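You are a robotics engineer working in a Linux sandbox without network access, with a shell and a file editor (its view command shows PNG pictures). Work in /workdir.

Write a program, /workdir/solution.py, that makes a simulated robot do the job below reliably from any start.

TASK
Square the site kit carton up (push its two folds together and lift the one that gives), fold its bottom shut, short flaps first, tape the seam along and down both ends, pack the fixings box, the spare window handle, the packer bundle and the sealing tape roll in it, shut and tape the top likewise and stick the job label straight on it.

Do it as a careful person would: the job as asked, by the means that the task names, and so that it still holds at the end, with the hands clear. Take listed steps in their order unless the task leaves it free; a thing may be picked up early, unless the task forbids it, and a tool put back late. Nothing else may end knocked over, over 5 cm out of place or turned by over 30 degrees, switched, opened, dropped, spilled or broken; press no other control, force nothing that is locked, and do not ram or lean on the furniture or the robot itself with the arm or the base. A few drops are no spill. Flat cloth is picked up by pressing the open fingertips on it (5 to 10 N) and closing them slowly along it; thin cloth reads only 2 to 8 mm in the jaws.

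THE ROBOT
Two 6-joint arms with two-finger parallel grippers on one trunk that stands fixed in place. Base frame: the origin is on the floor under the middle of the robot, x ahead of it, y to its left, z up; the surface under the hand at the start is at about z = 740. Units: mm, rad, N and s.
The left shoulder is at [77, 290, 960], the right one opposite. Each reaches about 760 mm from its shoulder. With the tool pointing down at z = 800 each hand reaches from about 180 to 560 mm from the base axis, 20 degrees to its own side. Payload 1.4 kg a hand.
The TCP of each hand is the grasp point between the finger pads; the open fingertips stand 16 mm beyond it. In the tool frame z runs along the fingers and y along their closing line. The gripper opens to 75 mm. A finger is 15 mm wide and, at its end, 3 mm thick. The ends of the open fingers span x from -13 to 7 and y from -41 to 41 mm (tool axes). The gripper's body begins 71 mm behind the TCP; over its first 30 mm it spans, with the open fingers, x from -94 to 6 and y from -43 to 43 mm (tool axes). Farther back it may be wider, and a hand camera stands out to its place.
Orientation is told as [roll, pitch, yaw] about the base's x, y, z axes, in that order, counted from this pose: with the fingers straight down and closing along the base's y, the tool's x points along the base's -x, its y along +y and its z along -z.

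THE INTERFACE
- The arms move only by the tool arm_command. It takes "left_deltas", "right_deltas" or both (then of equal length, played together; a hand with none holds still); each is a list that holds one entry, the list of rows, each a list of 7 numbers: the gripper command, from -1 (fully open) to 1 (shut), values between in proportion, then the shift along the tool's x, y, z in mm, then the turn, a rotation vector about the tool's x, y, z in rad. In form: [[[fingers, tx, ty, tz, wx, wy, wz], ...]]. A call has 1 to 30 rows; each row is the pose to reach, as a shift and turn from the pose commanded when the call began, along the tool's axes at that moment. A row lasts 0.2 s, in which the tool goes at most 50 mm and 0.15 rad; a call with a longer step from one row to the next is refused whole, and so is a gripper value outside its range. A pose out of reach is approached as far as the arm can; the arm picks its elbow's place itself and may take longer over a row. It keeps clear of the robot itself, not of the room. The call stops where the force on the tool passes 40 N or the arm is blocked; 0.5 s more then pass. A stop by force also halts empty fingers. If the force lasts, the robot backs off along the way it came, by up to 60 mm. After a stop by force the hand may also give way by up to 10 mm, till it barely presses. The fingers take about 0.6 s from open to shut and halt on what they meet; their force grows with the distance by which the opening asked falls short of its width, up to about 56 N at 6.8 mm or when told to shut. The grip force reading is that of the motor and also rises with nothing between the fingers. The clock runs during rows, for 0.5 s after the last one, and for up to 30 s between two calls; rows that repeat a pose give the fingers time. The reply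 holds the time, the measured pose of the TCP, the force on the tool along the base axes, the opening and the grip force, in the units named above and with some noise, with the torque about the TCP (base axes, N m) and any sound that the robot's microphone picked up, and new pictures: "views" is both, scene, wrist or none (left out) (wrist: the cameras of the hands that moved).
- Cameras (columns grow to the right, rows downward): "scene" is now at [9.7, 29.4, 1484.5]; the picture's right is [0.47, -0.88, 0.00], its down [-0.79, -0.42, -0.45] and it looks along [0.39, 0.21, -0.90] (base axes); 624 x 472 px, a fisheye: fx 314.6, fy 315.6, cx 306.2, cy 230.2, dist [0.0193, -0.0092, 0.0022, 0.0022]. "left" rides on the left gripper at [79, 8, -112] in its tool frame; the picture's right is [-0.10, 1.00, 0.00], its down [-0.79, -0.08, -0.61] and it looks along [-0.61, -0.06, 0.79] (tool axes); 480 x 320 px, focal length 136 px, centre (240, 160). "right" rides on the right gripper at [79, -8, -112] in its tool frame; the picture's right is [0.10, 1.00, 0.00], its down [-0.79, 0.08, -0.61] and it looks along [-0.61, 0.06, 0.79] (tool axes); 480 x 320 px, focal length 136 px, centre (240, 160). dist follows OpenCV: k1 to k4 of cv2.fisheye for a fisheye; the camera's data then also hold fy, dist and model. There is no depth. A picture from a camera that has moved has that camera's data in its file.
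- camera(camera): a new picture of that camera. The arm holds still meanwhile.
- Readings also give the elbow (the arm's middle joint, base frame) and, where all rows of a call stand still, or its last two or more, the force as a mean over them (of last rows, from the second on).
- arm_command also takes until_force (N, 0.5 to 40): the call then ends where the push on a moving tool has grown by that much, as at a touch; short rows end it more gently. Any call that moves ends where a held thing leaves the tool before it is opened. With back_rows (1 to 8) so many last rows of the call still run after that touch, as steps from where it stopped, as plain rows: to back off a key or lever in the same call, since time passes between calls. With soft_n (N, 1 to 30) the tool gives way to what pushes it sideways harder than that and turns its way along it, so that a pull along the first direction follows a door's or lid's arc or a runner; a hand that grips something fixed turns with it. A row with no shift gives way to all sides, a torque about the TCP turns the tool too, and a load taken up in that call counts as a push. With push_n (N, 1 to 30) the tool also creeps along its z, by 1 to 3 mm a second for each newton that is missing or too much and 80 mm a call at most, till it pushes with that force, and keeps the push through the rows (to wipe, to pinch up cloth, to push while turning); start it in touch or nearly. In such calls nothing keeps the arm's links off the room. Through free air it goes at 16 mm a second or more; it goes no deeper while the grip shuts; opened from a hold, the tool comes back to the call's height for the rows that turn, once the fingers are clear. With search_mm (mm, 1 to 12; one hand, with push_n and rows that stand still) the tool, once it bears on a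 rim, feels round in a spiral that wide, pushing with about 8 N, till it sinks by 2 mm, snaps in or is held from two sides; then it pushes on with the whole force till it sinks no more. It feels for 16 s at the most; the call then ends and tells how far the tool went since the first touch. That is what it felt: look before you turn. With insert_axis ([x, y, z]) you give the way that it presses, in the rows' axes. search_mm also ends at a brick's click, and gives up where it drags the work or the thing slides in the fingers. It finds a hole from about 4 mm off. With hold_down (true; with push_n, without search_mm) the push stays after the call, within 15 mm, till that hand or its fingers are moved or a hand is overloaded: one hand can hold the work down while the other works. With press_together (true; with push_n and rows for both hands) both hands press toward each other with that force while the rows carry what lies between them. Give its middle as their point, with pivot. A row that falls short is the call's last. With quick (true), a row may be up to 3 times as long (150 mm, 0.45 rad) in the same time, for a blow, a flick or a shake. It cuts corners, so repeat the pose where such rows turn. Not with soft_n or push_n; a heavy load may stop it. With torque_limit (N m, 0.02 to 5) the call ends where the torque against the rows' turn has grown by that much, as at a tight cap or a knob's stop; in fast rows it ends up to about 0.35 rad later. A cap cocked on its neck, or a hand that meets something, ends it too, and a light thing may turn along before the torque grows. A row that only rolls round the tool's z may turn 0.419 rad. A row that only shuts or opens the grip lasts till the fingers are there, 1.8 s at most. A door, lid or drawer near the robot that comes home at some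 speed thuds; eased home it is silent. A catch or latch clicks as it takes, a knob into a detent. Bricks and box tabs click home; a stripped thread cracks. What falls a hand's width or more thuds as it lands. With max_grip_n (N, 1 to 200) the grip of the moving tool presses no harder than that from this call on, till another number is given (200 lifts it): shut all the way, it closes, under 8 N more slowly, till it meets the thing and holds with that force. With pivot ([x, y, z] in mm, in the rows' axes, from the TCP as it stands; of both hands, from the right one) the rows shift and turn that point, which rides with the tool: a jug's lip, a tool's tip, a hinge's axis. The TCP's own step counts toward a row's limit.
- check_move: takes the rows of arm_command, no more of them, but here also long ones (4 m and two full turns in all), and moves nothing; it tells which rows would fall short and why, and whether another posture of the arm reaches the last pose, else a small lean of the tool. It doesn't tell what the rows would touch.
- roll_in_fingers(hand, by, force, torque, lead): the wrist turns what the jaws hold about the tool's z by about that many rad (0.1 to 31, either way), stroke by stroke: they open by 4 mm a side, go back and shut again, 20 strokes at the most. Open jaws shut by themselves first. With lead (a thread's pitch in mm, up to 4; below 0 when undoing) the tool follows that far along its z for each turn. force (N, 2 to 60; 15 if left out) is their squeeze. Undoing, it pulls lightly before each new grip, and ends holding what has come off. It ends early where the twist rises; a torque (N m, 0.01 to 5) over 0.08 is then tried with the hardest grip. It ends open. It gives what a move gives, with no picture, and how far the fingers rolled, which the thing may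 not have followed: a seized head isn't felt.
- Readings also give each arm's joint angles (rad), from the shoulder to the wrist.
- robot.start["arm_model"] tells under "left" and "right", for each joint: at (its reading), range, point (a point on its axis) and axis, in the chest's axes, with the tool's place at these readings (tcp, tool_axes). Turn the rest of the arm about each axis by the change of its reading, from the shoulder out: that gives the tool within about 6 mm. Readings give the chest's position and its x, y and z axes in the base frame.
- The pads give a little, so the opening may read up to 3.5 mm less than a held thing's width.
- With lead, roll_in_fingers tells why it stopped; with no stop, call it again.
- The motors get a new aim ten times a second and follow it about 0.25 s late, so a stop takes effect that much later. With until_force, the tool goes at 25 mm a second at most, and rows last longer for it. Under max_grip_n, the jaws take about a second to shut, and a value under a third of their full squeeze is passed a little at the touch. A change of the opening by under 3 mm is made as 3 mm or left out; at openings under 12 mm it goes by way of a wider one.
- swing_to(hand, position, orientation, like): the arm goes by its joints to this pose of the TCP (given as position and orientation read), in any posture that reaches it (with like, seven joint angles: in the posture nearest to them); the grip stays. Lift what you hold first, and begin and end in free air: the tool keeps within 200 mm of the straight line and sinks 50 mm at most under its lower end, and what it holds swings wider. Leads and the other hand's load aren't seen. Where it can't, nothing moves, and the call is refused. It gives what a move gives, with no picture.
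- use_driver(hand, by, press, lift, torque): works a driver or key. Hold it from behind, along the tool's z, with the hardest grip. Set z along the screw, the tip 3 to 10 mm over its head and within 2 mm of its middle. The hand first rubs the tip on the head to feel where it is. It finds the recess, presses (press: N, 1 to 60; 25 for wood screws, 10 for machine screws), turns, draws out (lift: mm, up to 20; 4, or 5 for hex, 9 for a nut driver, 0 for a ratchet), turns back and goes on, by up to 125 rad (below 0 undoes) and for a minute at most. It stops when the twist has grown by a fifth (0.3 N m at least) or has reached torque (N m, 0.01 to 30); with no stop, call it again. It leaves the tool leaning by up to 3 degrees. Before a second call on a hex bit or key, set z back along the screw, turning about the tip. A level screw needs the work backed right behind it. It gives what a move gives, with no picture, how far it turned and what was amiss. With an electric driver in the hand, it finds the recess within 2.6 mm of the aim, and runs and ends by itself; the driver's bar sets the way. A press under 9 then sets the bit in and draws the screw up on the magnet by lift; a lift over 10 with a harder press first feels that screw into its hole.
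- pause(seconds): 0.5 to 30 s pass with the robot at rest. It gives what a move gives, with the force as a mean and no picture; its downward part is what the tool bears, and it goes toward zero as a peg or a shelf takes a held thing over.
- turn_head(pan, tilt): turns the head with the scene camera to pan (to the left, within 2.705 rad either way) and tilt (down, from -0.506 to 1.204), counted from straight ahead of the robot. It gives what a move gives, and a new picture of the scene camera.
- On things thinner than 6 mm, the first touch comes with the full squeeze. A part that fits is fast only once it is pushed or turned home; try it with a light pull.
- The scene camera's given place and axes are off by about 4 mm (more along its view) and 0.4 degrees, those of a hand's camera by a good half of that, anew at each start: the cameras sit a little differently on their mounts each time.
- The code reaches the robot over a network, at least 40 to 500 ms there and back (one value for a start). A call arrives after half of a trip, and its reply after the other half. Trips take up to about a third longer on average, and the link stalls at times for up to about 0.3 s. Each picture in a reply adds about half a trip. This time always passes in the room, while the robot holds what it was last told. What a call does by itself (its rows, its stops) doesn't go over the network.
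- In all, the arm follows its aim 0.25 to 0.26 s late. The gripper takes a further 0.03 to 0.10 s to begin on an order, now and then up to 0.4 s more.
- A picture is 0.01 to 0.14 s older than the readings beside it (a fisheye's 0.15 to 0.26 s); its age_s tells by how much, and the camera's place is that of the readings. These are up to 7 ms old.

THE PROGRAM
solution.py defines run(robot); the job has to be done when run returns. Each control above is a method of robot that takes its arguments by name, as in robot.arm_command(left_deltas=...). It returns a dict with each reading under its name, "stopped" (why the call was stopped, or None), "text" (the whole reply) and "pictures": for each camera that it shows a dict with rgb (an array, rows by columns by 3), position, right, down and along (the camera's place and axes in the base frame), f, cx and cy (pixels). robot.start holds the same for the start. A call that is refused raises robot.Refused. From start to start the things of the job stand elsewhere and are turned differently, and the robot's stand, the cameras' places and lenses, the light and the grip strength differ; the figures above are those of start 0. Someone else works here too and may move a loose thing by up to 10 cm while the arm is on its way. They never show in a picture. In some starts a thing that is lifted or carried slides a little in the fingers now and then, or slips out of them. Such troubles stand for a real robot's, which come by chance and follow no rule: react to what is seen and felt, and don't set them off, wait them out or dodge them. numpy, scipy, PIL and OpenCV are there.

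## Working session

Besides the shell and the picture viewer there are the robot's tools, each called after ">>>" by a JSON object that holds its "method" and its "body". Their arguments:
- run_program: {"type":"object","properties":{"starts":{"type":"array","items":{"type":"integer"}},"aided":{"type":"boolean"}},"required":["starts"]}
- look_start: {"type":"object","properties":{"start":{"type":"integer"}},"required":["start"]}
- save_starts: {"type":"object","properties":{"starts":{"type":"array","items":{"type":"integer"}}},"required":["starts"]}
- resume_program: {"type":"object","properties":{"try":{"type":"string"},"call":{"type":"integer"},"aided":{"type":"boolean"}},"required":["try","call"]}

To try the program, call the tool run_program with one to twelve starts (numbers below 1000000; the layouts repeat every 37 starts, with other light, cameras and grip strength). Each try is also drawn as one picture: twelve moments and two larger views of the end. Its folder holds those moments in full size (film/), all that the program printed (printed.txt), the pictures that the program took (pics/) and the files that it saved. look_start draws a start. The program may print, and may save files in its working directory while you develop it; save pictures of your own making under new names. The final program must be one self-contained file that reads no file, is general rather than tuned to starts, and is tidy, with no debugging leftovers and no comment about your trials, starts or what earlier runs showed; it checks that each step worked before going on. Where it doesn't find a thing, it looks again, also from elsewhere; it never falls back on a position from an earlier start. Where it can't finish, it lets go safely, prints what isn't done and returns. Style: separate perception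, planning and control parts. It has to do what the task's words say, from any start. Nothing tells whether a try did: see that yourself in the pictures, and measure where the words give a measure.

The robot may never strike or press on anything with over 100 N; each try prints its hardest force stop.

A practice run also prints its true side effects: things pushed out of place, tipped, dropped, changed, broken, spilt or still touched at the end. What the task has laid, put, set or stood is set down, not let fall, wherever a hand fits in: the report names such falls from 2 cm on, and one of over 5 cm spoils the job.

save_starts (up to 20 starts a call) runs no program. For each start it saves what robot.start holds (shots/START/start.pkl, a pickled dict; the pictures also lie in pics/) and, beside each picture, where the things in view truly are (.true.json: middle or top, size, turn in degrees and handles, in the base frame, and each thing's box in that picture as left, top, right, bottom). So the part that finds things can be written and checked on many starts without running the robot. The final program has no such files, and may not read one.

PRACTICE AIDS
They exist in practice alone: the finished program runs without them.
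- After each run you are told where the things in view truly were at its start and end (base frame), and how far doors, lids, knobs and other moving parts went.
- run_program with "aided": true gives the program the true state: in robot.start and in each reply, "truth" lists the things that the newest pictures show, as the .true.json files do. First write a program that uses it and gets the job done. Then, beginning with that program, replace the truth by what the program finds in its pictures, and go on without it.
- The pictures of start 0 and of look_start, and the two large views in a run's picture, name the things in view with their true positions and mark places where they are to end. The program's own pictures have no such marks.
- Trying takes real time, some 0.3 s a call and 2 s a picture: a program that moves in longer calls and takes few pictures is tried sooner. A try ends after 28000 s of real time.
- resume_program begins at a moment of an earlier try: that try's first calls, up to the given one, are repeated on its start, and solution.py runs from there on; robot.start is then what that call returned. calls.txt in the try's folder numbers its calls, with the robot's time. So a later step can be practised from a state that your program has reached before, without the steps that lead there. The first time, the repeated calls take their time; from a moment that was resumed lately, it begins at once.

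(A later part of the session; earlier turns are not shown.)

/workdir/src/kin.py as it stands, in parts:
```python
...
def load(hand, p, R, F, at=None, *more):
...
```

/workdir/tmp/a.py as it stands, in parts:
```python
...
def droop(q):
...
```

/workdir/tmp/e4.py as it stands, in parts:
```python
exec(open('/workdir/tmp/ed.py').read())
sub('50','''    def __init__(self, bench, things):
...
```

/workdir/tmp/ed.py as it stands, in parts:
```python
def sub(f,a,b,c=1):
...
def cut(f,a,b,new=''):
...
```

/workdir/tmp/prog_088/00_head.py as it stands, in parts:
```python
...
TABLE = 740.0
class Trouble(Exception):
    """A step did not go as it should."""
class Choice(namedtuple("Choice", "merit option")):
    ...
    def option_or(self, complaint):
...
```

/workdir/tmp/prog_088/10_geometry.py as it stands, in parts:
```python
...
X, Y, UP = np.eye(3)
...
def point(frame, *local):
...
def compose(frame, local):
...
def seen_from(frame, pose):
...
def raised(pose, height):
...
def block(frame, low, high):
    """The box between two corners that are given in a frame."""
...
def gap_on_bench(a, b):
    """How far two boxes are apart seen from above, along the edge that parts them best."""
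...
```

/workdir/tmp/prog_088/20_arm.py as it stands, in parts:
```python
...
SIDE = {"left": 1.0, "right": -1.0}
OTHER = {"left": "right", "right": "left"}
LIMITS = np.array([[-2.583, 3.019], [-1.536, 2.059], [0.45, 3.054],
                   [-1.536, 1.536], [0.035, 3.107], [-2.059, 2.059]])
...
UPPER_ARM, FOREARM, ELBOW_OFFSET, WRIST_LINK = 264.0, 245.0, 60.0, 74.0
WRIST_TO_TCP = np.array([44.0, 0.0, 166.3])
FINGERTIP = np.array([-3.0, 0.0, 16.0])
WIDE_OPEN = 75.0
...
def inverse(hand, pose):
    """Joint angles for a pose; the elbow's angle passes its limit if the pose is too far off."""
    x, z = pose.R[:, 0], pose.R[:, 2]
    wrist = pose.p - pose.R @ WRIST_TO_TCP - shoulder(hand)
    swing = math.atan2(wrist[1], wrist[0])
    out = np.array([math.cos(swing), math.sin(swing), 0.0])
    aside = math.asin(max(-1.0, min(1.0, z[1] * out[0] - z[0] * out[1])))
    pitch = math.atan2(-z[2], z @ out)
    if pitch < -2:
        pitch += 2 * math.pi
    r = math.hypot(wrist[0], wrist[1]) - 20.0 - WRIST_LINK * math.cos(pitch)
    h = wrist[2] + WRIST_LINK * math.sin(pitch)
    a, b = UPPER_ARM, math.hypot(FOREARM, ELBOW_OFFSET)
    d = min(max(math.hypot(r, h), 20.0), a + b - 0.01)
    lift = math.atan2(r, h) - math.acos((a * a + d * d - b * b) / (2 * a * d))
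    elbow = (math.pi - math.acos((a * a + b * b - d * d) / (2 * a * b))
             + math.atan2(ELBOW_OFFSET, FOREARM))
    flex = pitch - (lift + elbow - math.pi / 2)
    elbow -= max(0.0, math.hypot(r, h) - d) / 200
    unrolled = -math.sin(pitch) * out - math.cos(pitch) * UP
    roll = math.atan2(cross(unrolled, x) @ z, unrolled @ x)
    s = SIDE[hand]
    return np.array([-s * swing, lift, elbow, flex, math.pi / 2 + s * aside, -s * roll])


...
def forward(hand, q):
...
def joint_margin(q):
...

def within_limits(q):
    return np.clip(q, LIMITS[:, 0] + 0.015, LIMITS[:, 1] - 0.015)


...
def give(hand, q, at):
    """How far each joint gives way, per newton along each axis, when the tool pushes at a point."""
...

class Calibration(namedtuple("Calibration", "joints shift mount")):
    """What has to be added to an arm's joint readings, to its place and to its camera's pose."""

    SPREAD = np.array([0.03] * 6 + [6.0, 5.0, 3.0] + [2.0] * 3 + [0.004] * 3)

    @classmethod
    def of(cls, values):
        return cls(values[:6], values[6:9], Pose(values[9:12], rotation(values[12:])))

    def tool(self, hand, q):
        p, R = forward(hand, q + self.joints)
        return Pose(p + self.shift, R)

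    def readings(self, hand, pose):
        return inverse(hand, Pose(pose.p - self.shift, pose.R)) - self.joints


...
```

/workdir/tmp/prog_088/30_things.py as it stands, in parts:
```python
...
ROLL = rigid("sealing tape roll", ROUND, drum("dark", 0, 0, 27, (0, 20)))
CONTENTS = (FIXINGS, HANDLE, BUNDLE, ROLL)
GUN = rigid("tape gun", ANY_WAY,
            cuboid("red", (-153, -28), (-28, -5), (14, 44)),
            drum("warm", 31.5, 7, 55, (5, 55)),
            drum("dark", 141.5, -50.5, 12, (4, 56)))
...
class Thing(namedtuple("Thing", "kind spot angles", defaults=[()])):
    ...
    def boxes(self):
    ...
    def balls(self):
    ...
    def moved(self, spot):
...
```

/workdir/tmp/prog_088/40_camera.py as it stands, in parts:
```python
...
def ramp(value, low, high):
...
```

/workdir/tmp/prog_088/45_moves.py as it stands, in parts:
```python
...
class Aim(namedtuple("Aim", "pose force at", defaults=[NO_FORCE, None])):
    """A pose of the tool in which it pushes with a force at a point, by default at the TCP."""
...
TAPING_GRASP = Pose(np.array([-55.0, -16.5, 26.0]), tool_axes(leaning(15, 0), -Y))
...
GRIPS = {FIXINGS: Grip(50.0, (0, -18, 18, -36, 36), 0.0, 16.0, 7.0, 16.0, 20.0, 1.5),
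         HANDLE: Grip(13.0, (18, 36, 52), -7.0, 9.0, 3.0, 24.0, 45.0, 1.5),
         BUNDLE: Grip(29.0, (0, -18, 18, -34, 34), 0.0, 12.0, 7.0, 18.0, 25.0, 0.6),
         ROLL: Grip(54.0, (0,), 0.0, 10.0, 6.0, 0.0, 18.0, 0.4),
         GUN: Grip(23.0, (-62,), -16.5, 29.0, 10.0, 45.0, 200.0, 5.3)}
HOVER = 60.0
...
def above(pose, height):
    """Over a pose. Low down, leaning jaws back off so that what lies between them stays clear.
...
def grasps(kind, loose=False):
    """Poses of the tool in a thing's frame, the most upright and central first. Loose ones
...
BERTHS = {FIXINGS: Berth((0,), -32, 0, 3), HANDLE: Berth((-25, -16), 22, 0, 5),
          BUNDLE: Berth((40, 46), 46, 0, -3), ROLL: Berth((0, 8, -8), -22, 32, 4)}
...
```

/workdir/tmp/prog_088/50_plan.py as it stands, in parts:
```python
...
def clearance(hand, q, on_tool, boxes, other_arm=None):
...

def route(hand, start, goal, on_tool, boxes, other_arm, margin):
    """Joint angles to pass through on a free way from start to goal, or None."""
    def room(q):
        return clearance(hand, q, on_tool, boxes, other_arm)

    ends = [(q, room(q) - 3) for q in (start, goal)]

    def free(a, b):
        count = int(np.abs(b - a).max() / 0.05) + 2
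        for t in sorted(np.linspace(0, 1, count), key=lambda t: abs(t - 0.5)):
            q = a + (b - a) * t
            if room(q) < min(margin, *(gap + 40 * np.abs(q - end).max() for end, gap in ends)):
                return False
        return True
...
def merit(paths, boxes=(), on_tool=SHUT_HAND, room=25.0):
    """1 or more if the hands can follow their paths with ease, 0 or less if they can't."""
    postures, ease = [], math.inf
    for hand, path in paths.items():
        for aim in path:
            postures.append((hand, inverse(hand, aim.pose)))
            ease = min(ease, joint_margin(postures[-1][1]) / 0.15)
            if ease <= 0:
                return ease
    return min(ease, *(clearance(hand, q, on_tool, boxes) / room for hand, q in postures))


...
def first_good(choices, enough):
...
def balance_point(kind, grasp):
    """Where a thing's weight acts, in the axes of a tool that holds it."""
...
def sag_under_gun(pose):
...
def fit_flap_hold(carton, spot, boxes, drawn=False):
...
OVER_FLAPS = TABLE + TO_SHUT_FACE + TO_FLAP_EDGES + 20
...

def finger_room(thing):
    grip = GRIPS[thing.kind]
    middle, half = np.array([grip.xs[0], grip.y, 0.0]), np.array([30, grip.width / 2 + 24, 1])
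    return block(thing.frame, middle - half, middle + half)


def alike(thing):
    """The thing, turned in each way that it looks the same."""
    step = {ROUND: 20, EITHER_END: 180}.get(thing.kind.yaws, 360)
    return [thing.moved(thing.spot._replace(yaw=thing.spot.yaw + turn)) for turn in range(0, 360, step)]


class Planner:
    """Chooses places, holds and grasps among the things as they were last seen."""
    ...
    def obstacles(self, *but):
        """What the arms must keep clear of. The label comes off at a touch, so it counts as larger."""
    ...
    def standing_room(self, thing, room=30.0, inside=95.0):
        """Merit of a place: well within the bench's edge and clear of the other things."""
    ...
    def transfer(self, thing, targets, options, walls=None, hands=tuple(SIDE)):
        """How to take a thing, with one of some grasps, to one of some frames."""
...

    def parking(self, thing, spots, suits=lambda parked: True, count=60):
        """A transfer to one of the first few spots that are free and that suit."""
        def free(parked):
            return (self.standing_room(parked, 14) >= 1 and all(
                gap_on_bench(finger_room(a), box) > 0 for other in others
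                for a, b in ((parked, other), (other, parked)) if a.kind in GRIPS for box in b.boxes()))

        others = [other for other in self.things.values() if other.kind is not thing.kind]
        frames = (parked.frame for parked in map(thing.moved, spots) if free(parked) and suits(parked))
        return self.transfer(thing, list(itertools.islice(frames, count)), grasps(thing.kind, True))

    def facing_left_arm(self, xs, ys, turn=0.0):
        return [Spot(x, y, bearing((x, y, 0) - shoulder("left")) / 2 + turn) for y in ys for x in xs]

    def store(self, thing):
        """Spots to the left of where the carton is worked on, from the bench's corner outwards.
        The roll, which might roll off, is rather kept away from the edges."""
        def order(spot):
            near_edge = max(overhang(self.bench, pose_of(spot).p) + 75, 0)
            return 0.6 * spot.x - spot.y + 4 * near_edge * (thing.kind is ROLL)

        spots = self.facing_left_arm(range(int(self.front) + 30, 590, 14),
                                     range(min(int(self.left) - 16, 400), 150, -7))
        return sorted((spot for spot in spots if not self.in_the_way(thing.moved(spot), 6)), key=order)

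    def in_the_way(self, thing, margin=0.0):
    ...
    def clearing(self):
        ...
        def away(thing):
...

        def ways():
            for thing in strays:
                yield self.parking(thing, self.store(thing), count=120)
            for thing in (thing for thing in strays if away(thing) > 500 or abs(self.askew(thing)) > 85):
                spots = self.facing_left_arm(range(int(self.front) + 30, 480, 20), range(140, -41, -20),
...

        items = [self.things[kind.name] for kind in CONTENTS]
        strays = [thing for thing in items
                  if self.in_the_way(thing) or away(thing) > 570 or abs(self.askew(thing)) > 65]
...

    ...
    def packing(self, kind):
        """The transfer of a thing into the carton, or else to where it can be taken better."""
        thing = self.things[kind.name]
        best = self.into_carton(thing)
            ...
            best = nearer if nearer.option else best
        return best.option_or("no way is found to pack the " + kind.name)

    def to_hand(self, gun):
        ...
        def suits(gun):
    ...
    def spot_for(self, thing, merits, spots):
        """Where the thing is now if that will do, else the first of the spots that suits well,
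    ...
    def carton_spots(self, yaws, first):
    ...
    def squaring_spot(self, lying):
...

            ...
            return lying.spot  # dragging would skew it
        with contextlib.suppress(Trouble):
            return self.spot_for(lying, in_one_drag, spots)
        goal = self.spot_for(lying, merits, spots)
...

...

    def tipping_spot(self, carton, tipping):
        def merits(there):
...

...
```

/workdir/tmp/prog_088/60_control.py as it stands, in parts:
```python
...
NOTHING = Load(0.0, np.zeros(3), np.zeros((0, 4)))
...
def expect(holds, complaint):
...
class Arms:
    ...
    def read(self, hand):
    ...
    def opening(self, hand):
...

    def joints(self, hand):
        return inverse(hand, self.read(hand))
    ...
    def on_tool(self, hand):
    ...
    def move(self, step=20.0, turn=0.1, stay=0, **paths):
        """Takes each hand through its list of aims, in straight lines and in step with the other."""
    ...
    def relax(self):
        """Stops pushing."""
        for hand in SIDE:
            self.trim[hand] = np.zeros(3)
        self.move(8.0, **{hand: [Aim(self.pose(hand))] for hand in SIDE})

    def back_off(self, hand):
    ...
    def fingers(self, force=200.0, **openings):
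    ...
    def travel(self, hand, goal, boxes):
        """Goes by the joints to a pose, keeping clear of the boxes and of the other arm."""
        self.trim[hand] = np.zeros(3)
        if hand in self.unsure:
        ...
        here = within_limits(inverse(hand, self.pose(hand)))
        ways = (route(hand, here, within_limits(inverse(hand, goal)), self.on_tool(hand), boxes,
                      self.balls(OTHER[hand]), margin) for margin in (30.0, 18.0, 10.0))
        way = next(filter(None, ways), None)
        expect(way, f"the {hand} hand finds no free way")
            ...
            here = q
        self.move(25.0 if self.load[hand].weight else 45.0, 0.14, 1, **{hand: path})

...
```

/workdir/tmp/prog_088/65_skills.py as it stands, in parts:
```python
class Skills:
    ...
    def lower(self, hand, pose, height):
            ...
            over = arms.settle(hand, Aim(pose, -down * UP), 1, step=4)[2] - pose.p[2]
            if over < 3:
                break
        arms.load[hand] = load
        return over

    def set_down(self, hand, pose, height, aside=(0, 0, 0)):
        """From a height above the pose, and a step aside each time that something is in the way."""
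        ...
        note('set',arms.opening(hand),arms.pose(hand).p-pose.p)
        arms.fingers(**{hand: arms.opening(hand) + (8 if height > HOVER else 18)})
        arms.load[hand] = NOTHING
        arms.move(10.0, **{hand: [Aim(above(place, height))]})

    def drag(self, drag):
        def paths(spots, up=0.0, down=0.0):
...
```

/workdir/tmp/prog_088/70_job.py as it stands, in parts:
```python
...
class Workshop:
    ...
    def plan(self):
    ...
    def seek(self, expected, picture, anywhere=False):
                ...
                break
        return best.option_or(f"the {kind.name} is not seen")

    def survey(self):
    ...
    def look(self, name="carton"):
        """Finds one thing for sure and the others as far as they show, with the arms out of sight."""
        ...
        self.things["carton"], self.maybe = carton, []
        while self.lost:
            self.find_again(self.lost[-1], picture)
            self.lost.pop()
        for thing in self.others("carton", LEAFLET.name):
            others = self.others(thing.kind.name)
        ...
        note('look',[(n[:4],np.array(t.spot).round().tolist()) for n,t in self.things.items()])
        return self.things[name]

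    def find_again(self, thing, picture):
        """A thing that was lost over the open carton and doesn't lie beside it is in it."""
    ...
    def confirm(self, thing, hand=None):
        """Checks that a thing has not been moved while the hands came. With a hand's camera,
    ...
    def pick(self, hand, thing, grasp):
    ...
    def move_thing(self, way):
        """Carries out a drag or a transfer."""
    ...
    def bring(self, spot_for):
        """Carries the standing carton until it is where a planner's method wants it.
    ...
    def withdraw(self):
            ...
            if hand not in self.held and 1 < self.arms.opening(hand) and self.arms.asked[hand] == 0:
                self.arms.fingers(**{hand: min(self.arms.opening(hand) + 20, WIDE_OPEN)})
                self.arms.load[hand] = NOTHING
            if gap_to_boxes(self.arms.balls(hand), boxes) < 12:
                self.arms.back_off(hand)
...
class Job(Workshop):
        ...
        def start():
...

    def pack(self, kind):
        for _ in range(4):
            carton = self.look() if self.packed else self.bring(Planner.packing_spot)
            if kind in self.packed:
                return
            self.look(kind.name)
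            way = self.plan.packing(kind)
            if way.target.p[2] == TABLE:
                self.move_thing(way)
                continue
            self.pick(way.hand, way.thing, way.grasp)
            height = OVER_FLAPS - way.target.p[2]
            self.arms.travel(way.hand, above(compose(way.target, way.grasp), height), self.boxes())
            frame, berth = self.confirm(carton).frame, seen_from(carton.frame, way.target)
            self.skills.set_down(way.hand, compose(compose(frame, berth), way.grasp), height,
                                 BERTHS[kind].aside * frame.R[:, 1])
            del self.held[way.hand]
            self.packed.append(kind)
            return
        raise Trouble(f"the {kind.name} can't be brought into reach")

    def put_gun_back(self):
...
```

>>> {"method": "run_program", "body": {"starts": [484]}}

```text
start 484: the program ran to its end; ended at 283 s after 99 calls; force stops 0; side effects: none; picture: runs/091_start484/film.png
truly, at the start (base frame, mm): fixings box middle [391.0, 160.0, 756.0], turned 27.0 degrees; site kit carton inside top [413.0, -33.0, 818.0], turned -91.0 degrees; spare window handle middle [500.0, 365.0, 749.0], turned 68.0 degrees; packer bundle middle [597.0, 163.0, 752.0], turned 154.0 degrees; sealing tape roll middle [398.0, 319.0, 750.0], turned -102.0 degrees; job label middle [707.0, 186.0, 815.0], turned -100.0 degrees; site kit carton front bottom flap middle [369.0, -33.0, 742.0], turned to 0.0 degrees (shut 90.0, open 0.0); site kit carton left bottom flap middle [373.0, 2.0, 748.0], turned to 0.0 degrees (shut 90.0, open 0.0); site kit carton back bottom flap middle [367.0, -183.0, 751.0], turned to 0.0 degrees (shut 90.0, open 0.0); site kit carton left wall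 middle [456.0, 1.0, 748.0], turned to 2.0 degrees (shut 90.0, open 0.0); site kit carton back wall middle [453.0, -184.0, 751.0], turned to 178.0 degrees (shut 90.0, open 0.0); site kit carton left top flap middle [538.0, 0.0, 748.0], turned to 0.0 degrees (shut 90.0, open 0.0); site kit carton back top flap middle [540.0, -185.0, 751.0], turned to 0.0 degrees (shut 90.0, open 0.0)
truly, at the end (base frame, mm): fixings box middle [391.0, 160.0, 756.0], turned 27.0 degrees; site kit carton inside top [413.0, -33.0, 818.0], turned -91.0 degrees; spare window handle middle [500.0, 365.0, 749.0], turned 68.0 degrees; packer bundle middle [597.0, 163.0, 752.0], turned 154.0 degrees; sealing tape roll middle [398.0, 319.0, 750.0], turned -102.0 degrees; job label middle [707.0, 186.0, 815.0], turned -100.0 degrees; red tape gun middle [472.0, -525.0, 769.0], turned 49.0 degrees
truly, parts that move: site kit carton front bottom flap turns from 90 (shut) to 0 (open) degrees: 0 at the start, 0 to 0 on the way, 0 at the end; site kit carton left bottom flap turns from 90 (shut) to 0 (open) degrees: 0 at the start, 0 to 0 on the way, 0 at the end; site kit carton back bottom flap turns from 90 (shut) to 0 (open) degrees: 0 at the start, 0 to 0 on the way, 0 at the end; site kit carton left wall turns from 90 (shut) to 0 (open) degrees: 2 at the start, 2 to 2 on the way, 2 at the end; site kit carton back wall turns from 90 (shut) to 0 (open) degrees: 178 at the start, 178 to 178 on the way, 178 at the end; site kit carton left top flap turns from 90 (shut) to 0 (open) degrees: 0 at the start, 0 to 0 on the way, 0 at the end; site kit carton back top flap turns from 90 (shut) to 0 (open) degrees: 0 at the start, 0 to 0 on the way, 0 at the end; site kit carton front top flap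 turns from 90 (shut) to 0 (open) degrees: 0 at the start, 0 to 0 on the way, 0 at the end
#68 home [ 0.5 -1.5 19. ] [ 3.4  5.6 38.1]
#69 up6x7 ok [ 2.2  0.9 39.3] [ 1.2  4.7 40.8] [-4.2, -1.1, -5.8]
#71 home [ 0.  -1.4 19.6] [ 3.9  5.5 37.5]
#72 up6x7+stay4 ok [ 3.   1.3 40.2] [ 0.9  4.2 39.3] [-2.1, -2.2, -5.5]
#74 home [ 1.4 -1.1 20.3] [ 2.6  5.2 36.8]
#75 up6x7 down ok [ 1.5  1.3 20.6] [ 1.1  3.9 38.2] [1.6, 0.1, -2.4]
#77 home [ 1.1 -1.1 24.7] [ 3.   5.3 32.4]
#78 up6x12 down ok [ 5.   2.5 32.4] [-2.   2.8 50. ] [2.1, 1.9, -3.7]
#80 home [ 1.  -2.  19.4] [ 2.9  6.1 37.7]
#81 up6x7+side ok [ 2.   3.3 40.3] [ 0.9  4.8 39.4] [-0.6, 0.0, -4.3]
#83 home [ 1.  -1.2 24.5] [ 3.1  5.4 32.6]
#84 swing ok [ -3.6   2.9 -15.9] [ 6.7  2.5 43.5] [-1.1, -0.3, -4.2]
#86 home [-0.5 -1.8 15.1] [ 4.3  5.8 42. ]
#99 ended after 1 test
```

```bash
cd /workdir && cp tmp/95_normal.py prog/95_exp.py && sed -n 100,232p prog/50_plan.py && sed -n 575,600p prog/50_plan.py
```

```text
        if worst > best.merit:
            best = Choice(worst, option)
        if best.merit >= enough:
            break
    return best


def first_good(choices, enough):
    return choose(choices, lambda choice: [choice.merit], enough).option or Choice(0.0, None)


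def arms_apart(left, right):
    return min(gap_between_balls(*(arm_balls(hand, inverse(hand, aim.pose), SHUT_HAND)
                                   for hand, aim in zip(SIDE, aims))) for aims in zip(left, right))


def joined(*parts):
    return {hand: [aim for paths in parts for aim in paths.get(hand, ())] for hand in SIDE}


def carried(thing, grasp):
    """The balls of a thing as they ride on a tool that holds it."""
    return carried_by(seen_from(grasp, BASE), thing.moved(Spot(0, 0, 0)).balls() - (0, 0, TABLE, 0))


def balance_point(kind, grasp):
    """Where a thing's weight acts, in the axes of a tool that holds it."""
    return seen_from(grasp, Pose(np.array([15.0 * (kind is GUN), 0, 15]), np.eye(3))).p


def sag_under_gun(pose):
    q = inverse("right", pose)
    bend = give("right", q, point(pose, *balance_point(GUN, TAPING_GRASP))) @ (GRIPS[GUN].weight * UP)
    return np.linalg.norm(forward("right", q + bend).p - pose.p)


def squared(lying):
    """The carton as it is expected to lie once it is squared."""
    slid = point(lying.frame, -SQUARING_SLIDE * is_flat(lying), 0, 0)
    return Thing(LYING, Spot(*slid[:2], lying.spot.yaw), (90.0,))


def squaring_paths(flat):
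    def aim(hand, angle):
        return opening_up(hand, flat.frame, FLAT_FOLDS[hand] - 15 * SIDE[hand] * X * (angle == 0), angle)
    return both(aim, (0, 30, 60, 100, 143, 106, 112, 119, 127))


def hold_path(hand, hold):
    return ([swinging(hand, hold, share) for share in (0.7, 0, 0.5, 1, 0.3)]
            + [beside(hand, hold), beside(hand, hold, True)])


def fit_hold(hold, boxes):
    """The hold with the pitch that suits each hand best."""
    def merits(hand):
        return lambda pitch: [merit({hand: hold_path(hand, hold._replace(pitches={hand: pitch}))},
                                    boxes, room=15)]

    pitches = {}
    for hand in SIDE:
        tried = (45, 30, 60, 15, 75) if hold.sweep else (65, 50, 80, 35, 95, 20, 110)
        pitches[hand] = choose(tried, merits(hand))
        if pitches[hand].option is None:
            return Choice(0.0, None)
    return Choice(min(choice.merit for choice in pitches.values()),
                  hold._replace(pitches={hand: choice.option for hand, choice in pitches.items()}))


def fit_flap_hold(carton, spot, boxes, drawn=False):
    def merits(hold):
        aims = [by_the_flap(hold, share) for share in (0, 1, 0.35, 0.65, 0.15, 0.5, 0.85)]
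        yield 2 * merit({"left": aims + [by_the_flap(hold, 0, 55), by_the_flap(hold, 1, 60)]}, boxes)

    ways = [(1, slant) for slant in (0, 8, 16, 24, 30)] if carton.kind is LYING else [(1, 0), (-1, 0)]
    return choose((FlapHold(carton, spot, side, turn, slant, drawn) for side, slant in ways
                   for turn in (30, 15, 42, 0, 52)), merits)


def short_flap_paths(carton):
    return both(lambda hand, angle: on_short_flap(hand, carton, angle, gap=20 * (angle == 0)), (0, 70, OVERBEND[carton.kind]))


def long_flap_paths(carton):
    return joined(both(lambda hand, angle: on_long_flap(hand, carton, angle, gap=25 * (angle < 30)), (20, 50, 90)),
                  {"left": [astride_seam(carton, 70), astride_seam(carton), beside_seam(carton)]})


def taping_paths(carton):
    end, top = TO_END + ROLLER_RADIUS, CARD + ROLLER_RADIUS
    return {"right": [with_roller(carton, (x, 0, z), slope) for x, z, slope in (
        (end + 25, top + 15, 85), (end + 25, top - 60, 88), (78, top, 84), (0, top, 60),
        (-55, top, 43), (-end - 20, top, 43), (-end, top - 60, 43), (-end, top - 60, 62))]}


def slope_at_side(carton):
    """The slope at which the gun can be set against the carton's right side, or None."""
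    def merits(slope):
        yield merit({"right": [with_roller(carton, (80, -TO_SIDE - ROLLER[2] - gap, z), slope)
                               for gap, z in ((30, 45), (25, -25), (0, -25))]}) - 0.5

    return choose((85, 75, 65, 50), merits, 0.5).option


def label_paths(pinch, feeder):
    frame = label_frame(feeder)
    return {pinch.hand: [pinching(pinch, frame, *LABEL_PEEL[0], back=50)]
            + [pinching(pinch, frame, *way) for way in LABEL_PEEL[::3]]}


def laying_paths(pinch, carton):
    target, other = compose(rim(carton), pinch.place), OTHER[pinch.hand]
    return {pinch.hand: [pinching(pinch, target, *LABEL_LAY[0]), pinching(pinch, target, *LABEL_LAY[-1]),
                         pinching(pinch, target, *LABEL_LAY[-1], back=55)],
            other: [on_label(other, carton, target, x, 40) for x in (48, -48)]}


Transfer = namedtuple("Transfer", "hand thing grasp target")
Drag = namedtuple("Drag", "presses thing spot")
Shift = namedtuple("Shift", "hold landed")
ACROSS, ASLANT = Spot(410, -20, -90), Spot(400, -20, -60)  # for the first flaps, and on the way there
ALONG = Spot(435, -40, -19)  # for the other flaps and for the tape
SQUARING_SLIDE = 42.0  # how far the left fold gives way while the right one is lifted
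OVER_FLAPS = TABLE + TO_SHUT_FACE + TO_FLAP_EDGES + 20


def grip_paths(hand, frame, grasp, height):
    pose = compose(frame, grasp)
    return {hand: [Aim(above(pose, height * share)) for share in (0, 1, 1 / 3, 2 / 3)]}


def packing_merits(carton):
    for kind in CONTENTS:
        return choose((Crease(hand, side, turn) for turn in (20, 35, 50) for hand in hands), merits)

    def folding_spot(self, carton):
        def merits(there):
            yield from self.short_flap_merits(there)
            if there is not carton and carton.kind is UPSIDE_DOWN:
                yield self.by_flap(carton, there).merit

        if carton.kind is UPRIGHT:
            return self.spot_for(carton, merits, self.carton_spots((-14, -19, -24), ALONG))
        return self.spot_for(carton, merits, self.carton_spots((-80, -90, -98), ACROSS))

    def taping_spot(self, carton):
        gun = np.vstack([carried(Thing(GUN, carton.spot), TAPING_GRASP), hand_balls(GRIPS[GUN].width)])

        def merits(carton):
            paths = taping_paths(carton)
            yield self.standing_room(carton, inside=80.0)
            yield (66 - sag_under_gun(paths["right"][0].pose)) / 14  # more would overtax the arm
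            yield merit(long_flap_paths(carton), self.around("carton"))
            yield merit(paths, self.around("carton", GUN.name), gun, 18)
            yield from (self.crease(carton, side).merit for side in uncreased(carton))

        return self.spot_for(carton, merits, self.carton_spots((-7, -14, -19, -24, -30), ALONG))

    def packing_spot(self, carton):
```

```bash
cd /workdir && cat tmp/ed.py && grep -n "class Trouble" -B2 -A22 prog/*.py | cut -c1-150 && cat > tmp/e1.py <<'E'
exec(open('/workdir/tmp/ed.py').read())
sub('20','''def within_limits(q):
    return np.clip(q, LIMITS[:, 0] + 0.015, LIMITS[:, 1] - 0.015)
''','''def ease(q):
    """1 or more if the joints are well within their limits and the arm has some reach to spare."""
    spare = 64.5 * ((q[2] - STRAIGHT) ** 2 - (LIMITS[2, 0] - STRAIGHT) ** 2)
    return min(joint_margin(q) / 0.15, spare / 12)


def within_limits(q):
    """An elbow that is too straight is bent in such a way that the hand only draws back."""
    bend = max(LIMITS[2, 0] + 0.015 - max(q[2], STRAIGHT), 0.0)
    return np.clip(q - bend / 2 * np.array([0, 1, 0, 1, 0, 0]), LIMITS[:, 0] + 0.015, LIMITS[:, 1] - 0.015)
''')
sub('20','''WRIST_TO_TCP =''','''STRAIGHT = math.atan2(ELBOW_OFFSET, FOREARM)  # the elbow's angle in a straight arm
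WRIST_TO_TCP =''')
sub('20','''    elbow = (math.pi - math.acos((a * a + b * b - d * d) / (2 * a * b))
             + math.atan2(ELBOW_OFFSET, FOREARM))
''','''    elbow = STRAIGHT + math.pi - math.acos((a * a + b * b - d * d) / (2 * a * b))
''')
sub('20','''class Calibration(''','''def droop(hand, q, weight, centre):
    """How far the tool sinks under a weight that acts at a point in its axes."""
    pose = forward(hand, q)
    return np.linalg.norm(forward(hand, q + give(hand, q, point(pose, *centre)) @ (weight * UP)).p - pose.p)


class Calibration(''')
sub('50','''    postures, ease = [], math.inf
    for hand, path in paths.items():
        for aim in path:
            postures.append((hand, inverse(hand, aim.pose)))
            ease = min(ease, joint_margin(postures[-1][1]) / 0.15)
            if ease <= 0:
                return ease
    return min(ease, *(''','''    postures, least = [], math.inf
    for hand, path in paths.items():
        for aim in path:
            postures.append((hand, inverse(hand, aim.pose)))
            least = min(least, ease(postures[-1][1]))
            if least <= 0:
                return least
    return min(least, *(''')
sub('50','''def route(hand, start, goal, on_tool, boxes, other_arm, margin):
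    """Joint angles to pass through on a free way from start to goal, or None."""
    def room(q):
        return clearance(hand, q, on_tool, boxes, other_arm)

    ends''','''def route(hand, start, goal, room, margin):
    """Joint angles to pass through from start to goal with so much room to spare, or None."""
    ends''')
cut('50','def sag_under_gun','def squared','''def droop_under_gun(pose):
    return droop("right", inverse("right", pose), GRIPS[GUN].weight, balance_point(GUN, TAPING_GRASP))


''')
sub('50','sag_under_gun(paths','droop_under_gun(paths')
sub('60','''        """Goes by the joints to a pose, keeping clear of the boxes and of the other arm."""
        self.trim''','''        """Goes by the joints to a pose, keeping clear of the boxes, of the other arm, and of
        postures in which its load would weigh the hand down too far."""
        def room(q):
            gap = clearance(hand, q, on_tool, boxes, other_arm)
            return min(gap, 80 - droop(hand, q, weight, centre)) if weight else gap

        on_tool, other_arm, (weight, centre, _) = self.on_tool(hand), self.balls(OTHER[hand]), self.load[hand]
        self.trim''')
sub('60','''        ways = (route(hand, here, within_limits(inverse(hand, goal)), self.on_tool(hand), boxes,
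                      self.balls(OTHER[hand]), margin) for margin in (30.0, 18.0, 10.0))
''','''        ways = (route(hand, here, within_limits(inverse(hand, goal)), room, margin) for margin in (30.0, 18.0, 10.0))
''')
sub('60','25.0 if self.load[hand].weight else 45.0','25.0 if weight else 45.0')
sub('60','''        """Stops pushing."""
        for hand in SIDE:
            self.trim[hand] = np.zeros(3)
        self.move(8.0, **{hand: [Aim(self.pose(hand))] for hand in SIDE})
''','''        """Stops pushing, unless a stop has seen to that."""
        self.trim = {hand: np.zeros(3) for hand in SIDE}
        if not self.reply["stopped"]:
            self.move(8.0, **{hand: [Aim(self.pose(hand))] for hand in SIDE})
''')
sub('60','''    def joints(self, hand):''','''    def squeeze(self, hand):
        return float(self.reply[hand + "_gripper_force"])

    def joints(self, hand):''')
sub('65','''            if over < 3:
                break
        arms.load[hand] = load
''','''            if over < 3:
                break
        else:
            arms.move(4.0, stay=1, **{hand: [Aim(raised(pose, over))]})
        arms.load[hand] = load
''')
sub('65','''        arms.fingers(**{hand: arms.opening(hand) + (8 if height > HOVER else 18)})
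        arms.load[hand] = NOTHING
        arms.move(10.0, **{hand: [Aim(above(place, height))]})
''','''        self.let_go(hand, 8 if height > HOVER else 18)
        arms.move(10.0, **{hand: [Aim(above(place, height))]})

    def let_go(self, hand, by):
        """Opens the jaws a little, and again if the thing has turned and jams between them."""
        for _ in range(3):
            self.arms.fingers(**{hand: min(self.arms.opening(hand) + by, WIDE_OPEN)})
            if self.arms.squeeze(hand) < 2.5:
                break
        self.arms.load[hand] = NOTHING
''')
sub('70','''                self.arms.fingers(**{hand: min(self.arms.opening(hand) + 20, WIDE_OPEN)})
                self.arms.load[hand] = NOTHING
''','''                self.skills.let_go(hand, 20)
''')
E
python3 tmp/e1.py; grep -n "ease\b" prog/50_plan.py | head; grep -n "route(" -r prog tmp/pl.py | cut -c1-160; python3 -c "
import pickle; s=pickle.load(open('/workdir/shots/0/start.pkl','rb')); print(s.keys())"
```

```text
def sub(f,a,b,c=1):
    import glob
    f=glob.glob('/workdir/prog/%s*'%f)[0]; s=open(f).read(); assert a in s,(f,a); assert c!=1 or s.count(a)==1,('many',a); open(f,'w').write(s.replace(a,b))
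def cut(f,a,b,new=''):
    import glob
    f=glob.glob('/workdir/prog/%s*'%f)[0]; s=open(f).read(); i=s.index(a); j=s.index(b,i+1) if b else len(s); open(f,'w').write(s[:i]+new+s[j:])
prog/00_head.py-22-
prog/00_head.py-23-
prog/00_head.py:24:class Trouble(Exception):
prog/00_head.py-25-    """A step did not go as it should."""
prog/00_head.py-26-
prog/00_head.py-27-
prog/00_head.py-28-class Choice(namedtuple("Choice", "merit option")):
prog/00_head.py-29-    """The best option that was found, or None, and how good it is."""
prog/00_head.py-30-
prog/00_head.py-31-    def option_or(self, complaint):
prog/00_head.py-32-        if self.option is None:
prog/00_head.py-33-            raise Trouble(complaint)
prog/00_head.py-34-        return self.option
prog/00_head.py-35-
prog/00_head.py-36-
77:    """1 or more if the hands can follow their paths with ease, 0 or less if they can't."""
82:            least = min(least, ease(postures[-1][1]))
533:            ease, hold = fit_flap_hold(carton, landed.spot, self.obstacles("carton"), drawn)
534:            return Choice(hold and min(ease, self.passage(carton, hold)) or 0.0, Shift(hold, landed))
564:    def crease(self, carton, side):
565:        def merits(crease):
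567:            yield merit({crease.hand: [creasing(crease, carton, *way) for way in ways]}, self.around("carton"))
570:        return choose((Crease(hand, side, turn) for turn in (20, 35, 50) for hand in hands), merits)
591:            yield from (self.crease(carton, side).merit for side in uncreased(carton))
prog/50_plan.py:21:def route(hand, start, goal, room, margin):
prog/60_control.py:193:        ways = (route(hand, here, within_limits(inverse(hand, goal)), room, margin) for margin in (30.0, 18.0, 10.0))
dict_keys(['stopped', 'text', 'clock', 'left_position', 'left_orientation', 'left_force', 'left_torque', 'left_opening', 'left_gripper_force', 'left_joint angles', 'left_elbow', 'right_position', 'right_orientation', 'right_force', 'right_torque', 'right_opening', 'right_gripper_force', 'right_joint angles', 'right_elbow', 'chest position', 'chest axes', 'head pan, tilt', 'pictures', 'arm_model'])
```

```bash
cd /workdir && cat > tmp/e2.py <<'E'
exec(open('/workdir/tmp/ed.py').read())
sub('50','''            ease, hold = fit_flap_hold(carton, landed.spot, self.obstacles("carton"), drawn)
            return Choice(hold and min(ease, self''','''            reach, hold = fit_flap_hold(carton, landed.spot, self.obstacles("carton"), drawn)
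            return Choice(hold and min(reach, self''')
cut('50','    def parking(','    def facing_left_arm','''    def parking(self, thing, spots, suits=lambda parked: True, count=60, room=14.0):
        """A transfer to one of the first few spots that are free and that suit."""
        def free(parked):
            return self.standing_room(parked, room) >= 1 and not any(
                crowds(parked, other) or crowds(other, parked) for other in others)

        others = [other for other in self.things.values() if other.kind is not thing.kind]
        frames = (parked.frame for parked in map(thing.moved, spots) if free(parked) and suits(parked))
        return self.transfer(thing, list(itertools.islice(frames, count)), grasps(thing.kind, True))

''')
cut('50','def finger_room','def alike','''def crowds(neighbour, thing):
    """Whether it will lie where the fingers have to go when the thing is picked up."""
    if thing.kind not in GRIPS or thing.kind is ROLL and neighbour.kind in CONTENTS:
        return False
    grip = GRIPS[thing.kind]
    middle, half = np.array([grip.xs[0], grip.y, 0.0]), np.array([30, grip.width / 2 + 24, 1])
    return any(gap_on_bench(block(thing.frame, middle - half, middle + half), box) <= 0 for box in neighbour.boxes())


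''')
sub('50','''    def store(self, thing):
        """Spots to the left of where the carton is worked on, from the bench's corner outwards.
''','''    def storing(self, thing):
        """A transfer to the left of where the carton is worked on, from the bench's corner outwards.
''')
sub('50','''        return sorted((spot for spot in spots if not self.in_the_way(thing.moved(spot), 6)), key=order)
''','''        spots = sorted((spot for spot in spots if not self.in_the_way(thing.moved(spot), 6)), key=order)
        return first_good((self.parking(thing, spots, count=120, room=room) for room in (14, 6)), 0.3)
''')
sub('50','''            for thing in strays:
                yield self.parking(thing, self.store(thing), count=120)
''','''            yield from map(self.storing, strays)
''')
sub('50','''        items = [self.things[kind.name] for kind in CONTENTS]
''','''        items = [self.things[kind.name] for kind in CONTENTS if kind.name in self.things]
''')
sub('50','''        return best.option_or("no way is found to pack the " + kind.name)
''','''        return best.option
''')
sub('50','''        """The transfer of a thing into the carton, or else to where it can be taken better."""
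''','''        """The transfer of a thing into the carton, or else to where it can be taken better, or None."""
''')
sub('50','''    def tipping_spot(''','''    def spot_aside(self, carton):
        def merits(there):
            yield ramp(-there.spot.y, 20, 100)
            yield self.standing_room(there)

        return self.spot_for(carton, merits, self.carton_spots((-20,), carton.spot))

    def tipping_spot(''')
sub('70','''        while self.lost:
            self.find_again(self.lost[-1], picture)
            self.lost.pop()
''','''        for thing in self.lost[:]:
            with contextlib.suppress(Trouble):
                self.find_again(thing, picture)
                self.lost.remove(thing)
        expect(all(thing.kind.name != name for thing in self.lost), f"the {name} is not seen")
''')
sub('70','''    def pack(self, kind):
        for _ in range(4):
            carton = self.look() if self.packed else self.bring(Planner.packing_spot)
            if kind in self.packed:
                return
            self.look(kind.name)
            way = self.plan.packing(kind)
            if way.target.p[2] == TABLE:
                self.move_thing(way)
                continue
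            self.pick(way.hand, way.thing, way.grasp)
            height = OVER_FLAPS - way.target.p[2]
            self.arms.travel(way.hand, above(compose(way.target, way.grasp), height), self.boxes())
            frame, berth = self.confirm(carton).frame, seen_from(carton.frame, way.target)
            self.skills.set_down(way.hand, compose(compose(frame, berth), way.grasp), height,
                                 BERTHS[kind].aside * frame.R[:, 1])
            del self.held[way.hand]
            self.packed.append(kind)
            return
        raise Trouble(f"the {kind.name} can't be brought into reach")
''','''    def get_at(self, kind):
        """Slides the carton aside to move a thing that it may hide or crowd, and back again."""
        self.bring(Planner.spot_aside)
        thing = self.look(kind.name)
        self.move_thing(self.plan.storing(thing).option_or(f"the {kind.name} is out of reach"))
        self.bring(Planner.packing_spot)

    def put_in(self, way):
        carton, kind, height = self.things["carton"], way.thing.kind, OVER_FLAPS - way.target.p[2]
        self.pick(way.hand, way.thing, way.grasp)
        self.arms.travel(way.hand, above(compose(way.target, way.grasp), height), self.boxes())
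        frame, berth = self.confirm(carton).frame, seen_from(carton.frame, way.target)
        self.skills.set_down(way.hand, compose(compose(frame, berth), way.grasp), height,
                             BERTHS[kind].aside * frame.R[:, 1])
        del self.held[way.hand]
        self.packed.append(kind)

    def pack(self, kind):
        if not self.packed:
            self.bring(Planner.packing_spot)
        for _ in range(4):
            way = None
            with contextlib.suppress(Unseen):
                way = self.look(kind.name) and self.plan.packing(kind)
            if kind in self.packed:
                return
            if way is None:
                self.get_at(kind)
            elif way.target.p[2] == TABLE:
                self.move_thing(way)
            else:
                return self.put_in(way)
        raise Trouble(f"the {kind.name} can't be brought into reach")
''')
sub('70','''        expect(all(thing.kind.name != name for thing in self.lost), f"the {name} is not seen")
''','''        if any(thing.kind.name == name for thing in self.lost):
            raise Unseen(name)
''')
sub('70','''        return best.option_or(f"the {kind.name} is not seen")
''','''        if best.option is None:
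            raise Unseen(kind.name)
        return best.option
''')
sub('70','''            with contextlib.suppress(Trouble):
                self.find_again''','''            with contextlib.suppress(Unseen):
                self.find_again''')
sub('70','''        return self.things[name]

    def find_again''','''        return self.things.get(name)

    def find_again''')
sub('00','''class Choice(''','''class Unseen(Trouble):
    def __init__(self, name):
        super().__init__(f"the {name} is not seen")


class Choice(''')
E
python3 tmp/e2.py; grep -n "store\|packing(" tmp/pl.py prog/*.py | cut -c1-170; cat tmp/pl.py
```

```text
tmp/pl.py:52:                if k.name in T: o+=' %.1f'%P.into_carton(T[k.name]).merit; do(P.packing(k))
prog/50_plan.py:368:    def packing(self, kind):
prog/70_job.py:396:                way = self.look(kind.name) and self.plan.packing(kind)
exec(open('/workdir/tmp/h4.py').read())
def f(s): return '%3.0f,%4.0f,%3.0f'%tuple(s)
import os; SHORT=os.environ.get('SHORT')
LAST=[1]; _sf=Planner.spot_for
def sf(self,thing,merits,spots):
    r=_sf(self,thing,merits,spots); LAST[0]=min(merits(thing if r==thing.spot else thing.moved(r))); return r
Planner.spot_for=sf
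def go(n):
    L=LAY[n]; T=dict(L['things']); P=Planner(L['bench'],T); o='%2d fr%3.0f F %s'%(n,P.front,f(T['carton'].spot)); t0=time.process_time(); tm=[]; ims=[]
    def tk():
        nonlocal t0; t=time.process_time(); tm.append(t-t0); t0=t
    def carry(c,pick):
        nonlocal o
        for k in range(3):
            s=pick(c)
            if s==c.spot:
                if LAST[0]<0.6: o+=' !!%.1f'%LAST[0]
                return c
            m,sh=P.carry(c,s); o+=' >%s%s(%.1f)'%('F' if sh and isinstance(sh.hold,FlapHold) else 'H' if sh and sh.hold.lift>50 else '',f(sh.landed.spot) if sh else f(s),m)
            if not sh: raise Trouble('carry')
            c=sh.landed
        raise Trouble('loop')
    try:
        def do(tr):
            nonlocal o
            if isinstance(tr,Drag): o+=' DRAG'+tr.presses[0].hand[0]; T[tr.thing.kind.name]=tr.thing.moved(tr.spot); return
            k=tr.thing.kind; o+=' %s%s'%(k.name[0],'R' if tr.hand=='right' and k is not GUN else '')+'(%.0f/%.0f)'%(math.degrees(math.acos(-tr.grasp.R[2,2])),abs(math.degrees(math.asin(tr.grasp.R[2,1]))))
            if tr.target.p[2]>TABLE+1: del T[k.name]
            else: T[k.name]=Thing(k,Spot(*tr.target.p[:2],bearing(tr.target.R[:,0])))
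        for k in range(10):
            tr=P.clearing()
            if not tr: break
            do(tr)
        o+=''.join(' LEFT '+k.name for k in CONTENTS if P.in_the_way(T[k.name])); tk(); ims.append(top(T.values(),L['bench'],str(n),6.0))
        if SHORT=='2': return o,ims
        c=T['carton']
        for j in range(4):
            s=P.squaring_spot(c)
            if s==c.spot: break
            d=P.drag(c,s); o+=' drag %s(%.1f)'%(f(s),d.merit); c=c.moved(s)
        tk(); o+=' !!%.1f'%LAST[0] if LAST[0]<0.6 else ''
        m,sh=P.stand_up(Thing(LYING,Spot(*point(pose_of(s),-45,0,0)[:2],s.yaw),(90.,))); tk(); c=sh.landed; o+=' up %s(%.1f %d/%d)'%(f(c.spot),m,sh.hold.turn,sh.hold.slant)
        c=carry(c,P.folding_spot); o+=' T'
        c=carry(c._replace(angles=(85,85,0,0)),P.taping_spot); tk(); T['carton']=c; home=T[GUN.name].spot
        if SHORT: return o+' t '+' '.join('%.0f'%x for x in tm),ims
        m,tr=P.gun_to_hand(); do(tr); o+='%s(%.1f)'%(f(T[GUN.name].spot),m); tk()
        o+=' E'; c=carry(c._replace(angles=SHUT),lambda c:P.tipping_spot(c,tipping_on_end)); m,sh=P.tip_on_end(c); c=sh.landed; o+=' end %s(%.1f)'%(f(c.spot),m)
        m,sh=P.tip_upright(c); c=sh.landed; o+=' upr %s(%.1f)'%(f(c.spot),m); tk()
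        o+=' P'; c=carry(c,P.packing_spot); tk(); T['carton']=c
        for k in CONTENTS:
            for j in range(3):
                if k.name in T: o+=' %.1f'%P.into_carton(T[k.name]).merit; do(P.packing(k))
        tk(); o+=' S'; c=carry(c,P.folding_spot); o+=' T'; c=carry(c._replace(angles=(85,85,0,0)),P.taping_spot); tk()
        T['carton']=c; m,tr=P.gun_home(home); do(tr); o+=' L'; c=carry(c._replace(angles=SHUT),P.labelling_spot); m,p=P.labelling(c); o+=' %s %d(%.1f)'%(p.hand[0],p.turn,m); tk()
    except Exception as e: o+=' FAIL %r'%e
    return o+' t '+' '.join('%.0f'%x for x in tm),ims
if __name__=='__main__':
    from multiprocessing import Pool
    with Pool(2) as p:
        I=[]
        for o,i in p.imap(go,[int(a) for a in sys.argv[1:]] or range(37)): print(o,flush=True); I+=i
        save(I,5)
```

```bash
cd /workdir && ./build.sh dev && (OMP_NUM_THREADS=1 python3 tmp/pl.py > tmp/pl.out 2>&1 &) ; grep -v find runs/088_start492/notes.txt | awk -F'[# ]' '$2>=100 && $2<=206' | sed -E "s/\('leaf'[^)]*\), //; s/\.0\b//g; s/[][(),']//g; s/labe.*//" | cut -c1-130 | head -70; sed -n 440,505p prog/50_plan.py
```

```text
#100 look cart 509 -261 -65 tape 598 -582 34 
#100 == 1 make room cpu 2.85 clock 211.20
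#101 look cart 509 -261 -66 tape 598 -582 34 
#107 confirm carton -0.3 -1.8  0.7 2. 0.97 74
#108 follow {left: -1 1 3 right: 3 -3 11}
#109 follow {left: -3 0 4 right: -5 -1 1}
#110 follow {left: 1 -10 4 right: 19 -9 2}
#111 follow {left: -3 -2 4 right: 2 0 2}
#112 follow {left: -3 -1 4 right: 2 0 2}
#113 follow {left: -3 -2 3 right: 1 -1 2}
#114 follow {left: -6 4 -21 right: -6 1 -11}
#119 look cart 484 -234 -79 tape 598 -583 34 
#124 confirm carton -2.5  1.3  0.5 2. 0.92 71
#125 follow {left: 1 -2 12 right: 3 -1 6}
#126 follow {left: -3 3 3 right: -3 2 2}
#127 follow {left: -2 -4 3 right: 19 -6 2}
#128 follow {left: -1 -3 3 right: 5 -2 2}
#129 follow {left: -1 -2 3 right: -0 -1 2}
#130 follow {left: -1 -2 3 right: -1 -1 2}
#131 follow {left: -3 4 -14 right: -5 0 -11}
#136 look cart 480 -228 -82 tape 598 -583 34 
#141 confirm carton  0.6 -0.  -0.3 2. 0.85 72
#142 follow {left: -1 -0 7 right: 4 -1 9}
#143 follow {left: -3 2 3 right: -4 2 1}
#144 follow {left: -4 1 3 right: 6 -2 2}
#145 follow {left: -4 1 3 right: 6 -1 2}
#146 follow {left: -2 1 2 right: 4 -1 2}
#147 follow {left: -2 0 3 right: 4 -1 2}
#148 follow {left: -5 3 -17 right: -4 1 -10}
#153 look cart 479 -226 -83 tape 598 -583 34 
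#158 confirm carton  1.1 -0.4 -0.5 2. 0.81 70
#159 follow {left: 3 -1 11 right: 3 -1 6}
#160 follow {left: -2 2 3 right: -3 1 2}
#161 follow {left: -3 2 3 right: 4 -0 2}
#162 follow {left: -3 2 3 right: 3 -0 2}
#163 follow {left: -2 2 3 right: 3 -1 2}
#164 follow {left: -2 2 3 right: 3 -0 2}
#165 follow {left: -2 3 -15 right: -4 1 -9}
#170 look cart 479 -225 -84 tape 598 -583 34 
#174 confirm carton -0.2  0.1  0.1 2. 0.93 124
#175 follow {left: -7 11 1 right: -28 10 3}
#176 follow {left: -0 12 2 right: -14 -1 2}
#176 folds {left: array-111.8    1.1    4.9 right: array249.  -13.9   6.6}
#177 follow {left: -9 -65 29 right: -34 100 10}
#179 follow {left: -13 -16 -16 right: -12 31 -12}
#179 span 128.39
#179 span 128.39
#180 follow {left: -10 -5 -18 right: -11 13 -16}
#182 follow {left: 3 -1 -7 right: -11 -0 -11}
#184 follow {right: -1 2 -8}
#188 look cart 489 -238 -89 tape 598 -582 34 
#192 confirm carton  0.7 -0.6 -0.3 2. 0.92 149
#193 follow {left: -7 9 1 right: -8 -0 -3}
#194 follow {left: 0 7 2 right: -2 -9 0}
#194 folds {left: array-107.4    0.4    5.5 right: array258.8  -2.3  -0.9}
#195 follow {left: -2 -3 1 right: 2 5 4}
#196 follow {left: 1 7 -2 right: 8 -41 7}
#196 span 362.47
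#197 follow {left: -0 9 -2 right: 8 0 7}
#197 span 311.96
#197 span 311.96
#198 follow {left: 0 11 -2 right: -4 13 -8}
#200 follow {left: 1 -2 -8 right: -12 -5 -5}
#202 follow {right: -1 4 -11}
#206 look cart 492 -197 -89 tape 598 -583 34 
#206 == 2 square the carton up cpu 8.89 clock 569.50
    def carton_spots(self, yaws, first):
        xs = range(max(345, int(self.front) + 60), 520, 15)[:8]
        return self.grid(xs, range(-160, 161, 20), yaws, first)

    def squaring_spot(self, lying):
        """Where the carton can be squared, if it isn't yet, and then stood up, or a stop on the way there."""
        def reach(there):
            if not is_square(there):
                ends = np.array([point(there.frame, *FLAT_FOLDS[hand] - 25 * SIDE[hand] * X) for hand in SIDE])
                yield -overhang(self.bench, ends).max() / 10
                yield merit(squaring_paths(there), boxes, room=15)
            yield fit_flap_hold(squared(there), ASLANT, boxes).merit * (1 + 2 * is_square(there))

        def merits(there):
            tube = squared(there)
            yield self.standing_room(there._replace(angles=(125.0,)), 10)
            yield self.passage(tube, FlapHold(tube, ACROSS._replace(x=xs[0]), 1, 0, 0, True))
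            yield from reach(there)

        def in_one_drag(there):
            yield from merits(there)
            if there is not lying:
                yield self.drag(lying, there.spot).merit

        def by_way_of(stop):
            yield self.drag(lying, stop).merit
            yield max(self.drag(lying.moved(stop), goal).merit, 0.1 * (not near(stop, lying.spot, 40, 15)))

        boxes = self.obstacles("carton")
        xs = [x for x in (355, 362, 370, *range(380, 520, 20)) if x >= self.front + 55][:7]
        yaws = [lying.spot.yaw + wrap(yaw - lying.spot.yaw) for yaw in (-70, -80, -85, -90, -100, -110)]
        spots = self.grid(xs, range(-225, 1, 25), yaws, lying.spot)
        if not is_flat(lying) and choose([lying], reach).option:
            return lying.spot  # dragging would skew it
        with contextlib.suppress(Trouble):
            return self.spot_for(lying, in_one_drag, spots)
        goal = self.spot_for(lying, merits, spots)
        return choose(spots, by_way_of).option_or("the carton can't be dragged to a place that suits it")

    def drag(self, thing, spot):
        """Which hands press where, and how pitched, to slide a thing to a spot."""
        def path(press):
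            return [pressing_on(press, way[k], up) for k, up in ((0, 40), (0, 0), (2, 0), (4, 0), (4, 40))]

        def pressing(places):
            found = [choose((Press(hand, place, pitch, roll * SIDE[hand]) for pitch in (10, 22, 34, 45, 55, 62)
                             for roll in (1, -1)), lambda press: [merit({hand: path(press)}, boxes, room=12)])
                     for hand, place in places.items()]
            worst = min(choice.merit for choice in found)
            if worst > 0 and len(found) == 2:
                worst = min(worst, (arms_apart(*(path(choice.option) for choice in found)) - 25) / 10)
            return Choice(worst, Drag([choice.option for choice in found], thing, spot))

        boxes = self.obstacles(thing.kind.name)
        way = [between(thing.spot, spot, share) for share in np.linspace(0, 1, 5)]
        if not self.free_to_slide(thing, spot):
            return Choice(0.0, None)
        return first_good(map(pressing, press_places(thing, spot)), 1.0)

    def passage(self, carton, hold):
        """Merit of the room that the carton has on its way, or of what it gains if it starts with little."""
        first, *later = (carton_on_its_way(carton, hold, share) for share in np.linspace(0, 0.8, 11))
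        balls = np.vstack([self.things[kind.name].balls() for kind in (FEEDER, GUN, *CONTENTS)
                           if kind.name in self.things])
        return (gap_to_boxes(balls, later) - min(gap_to_boxes(balls, [first]) - 14, 0)) / 20
```

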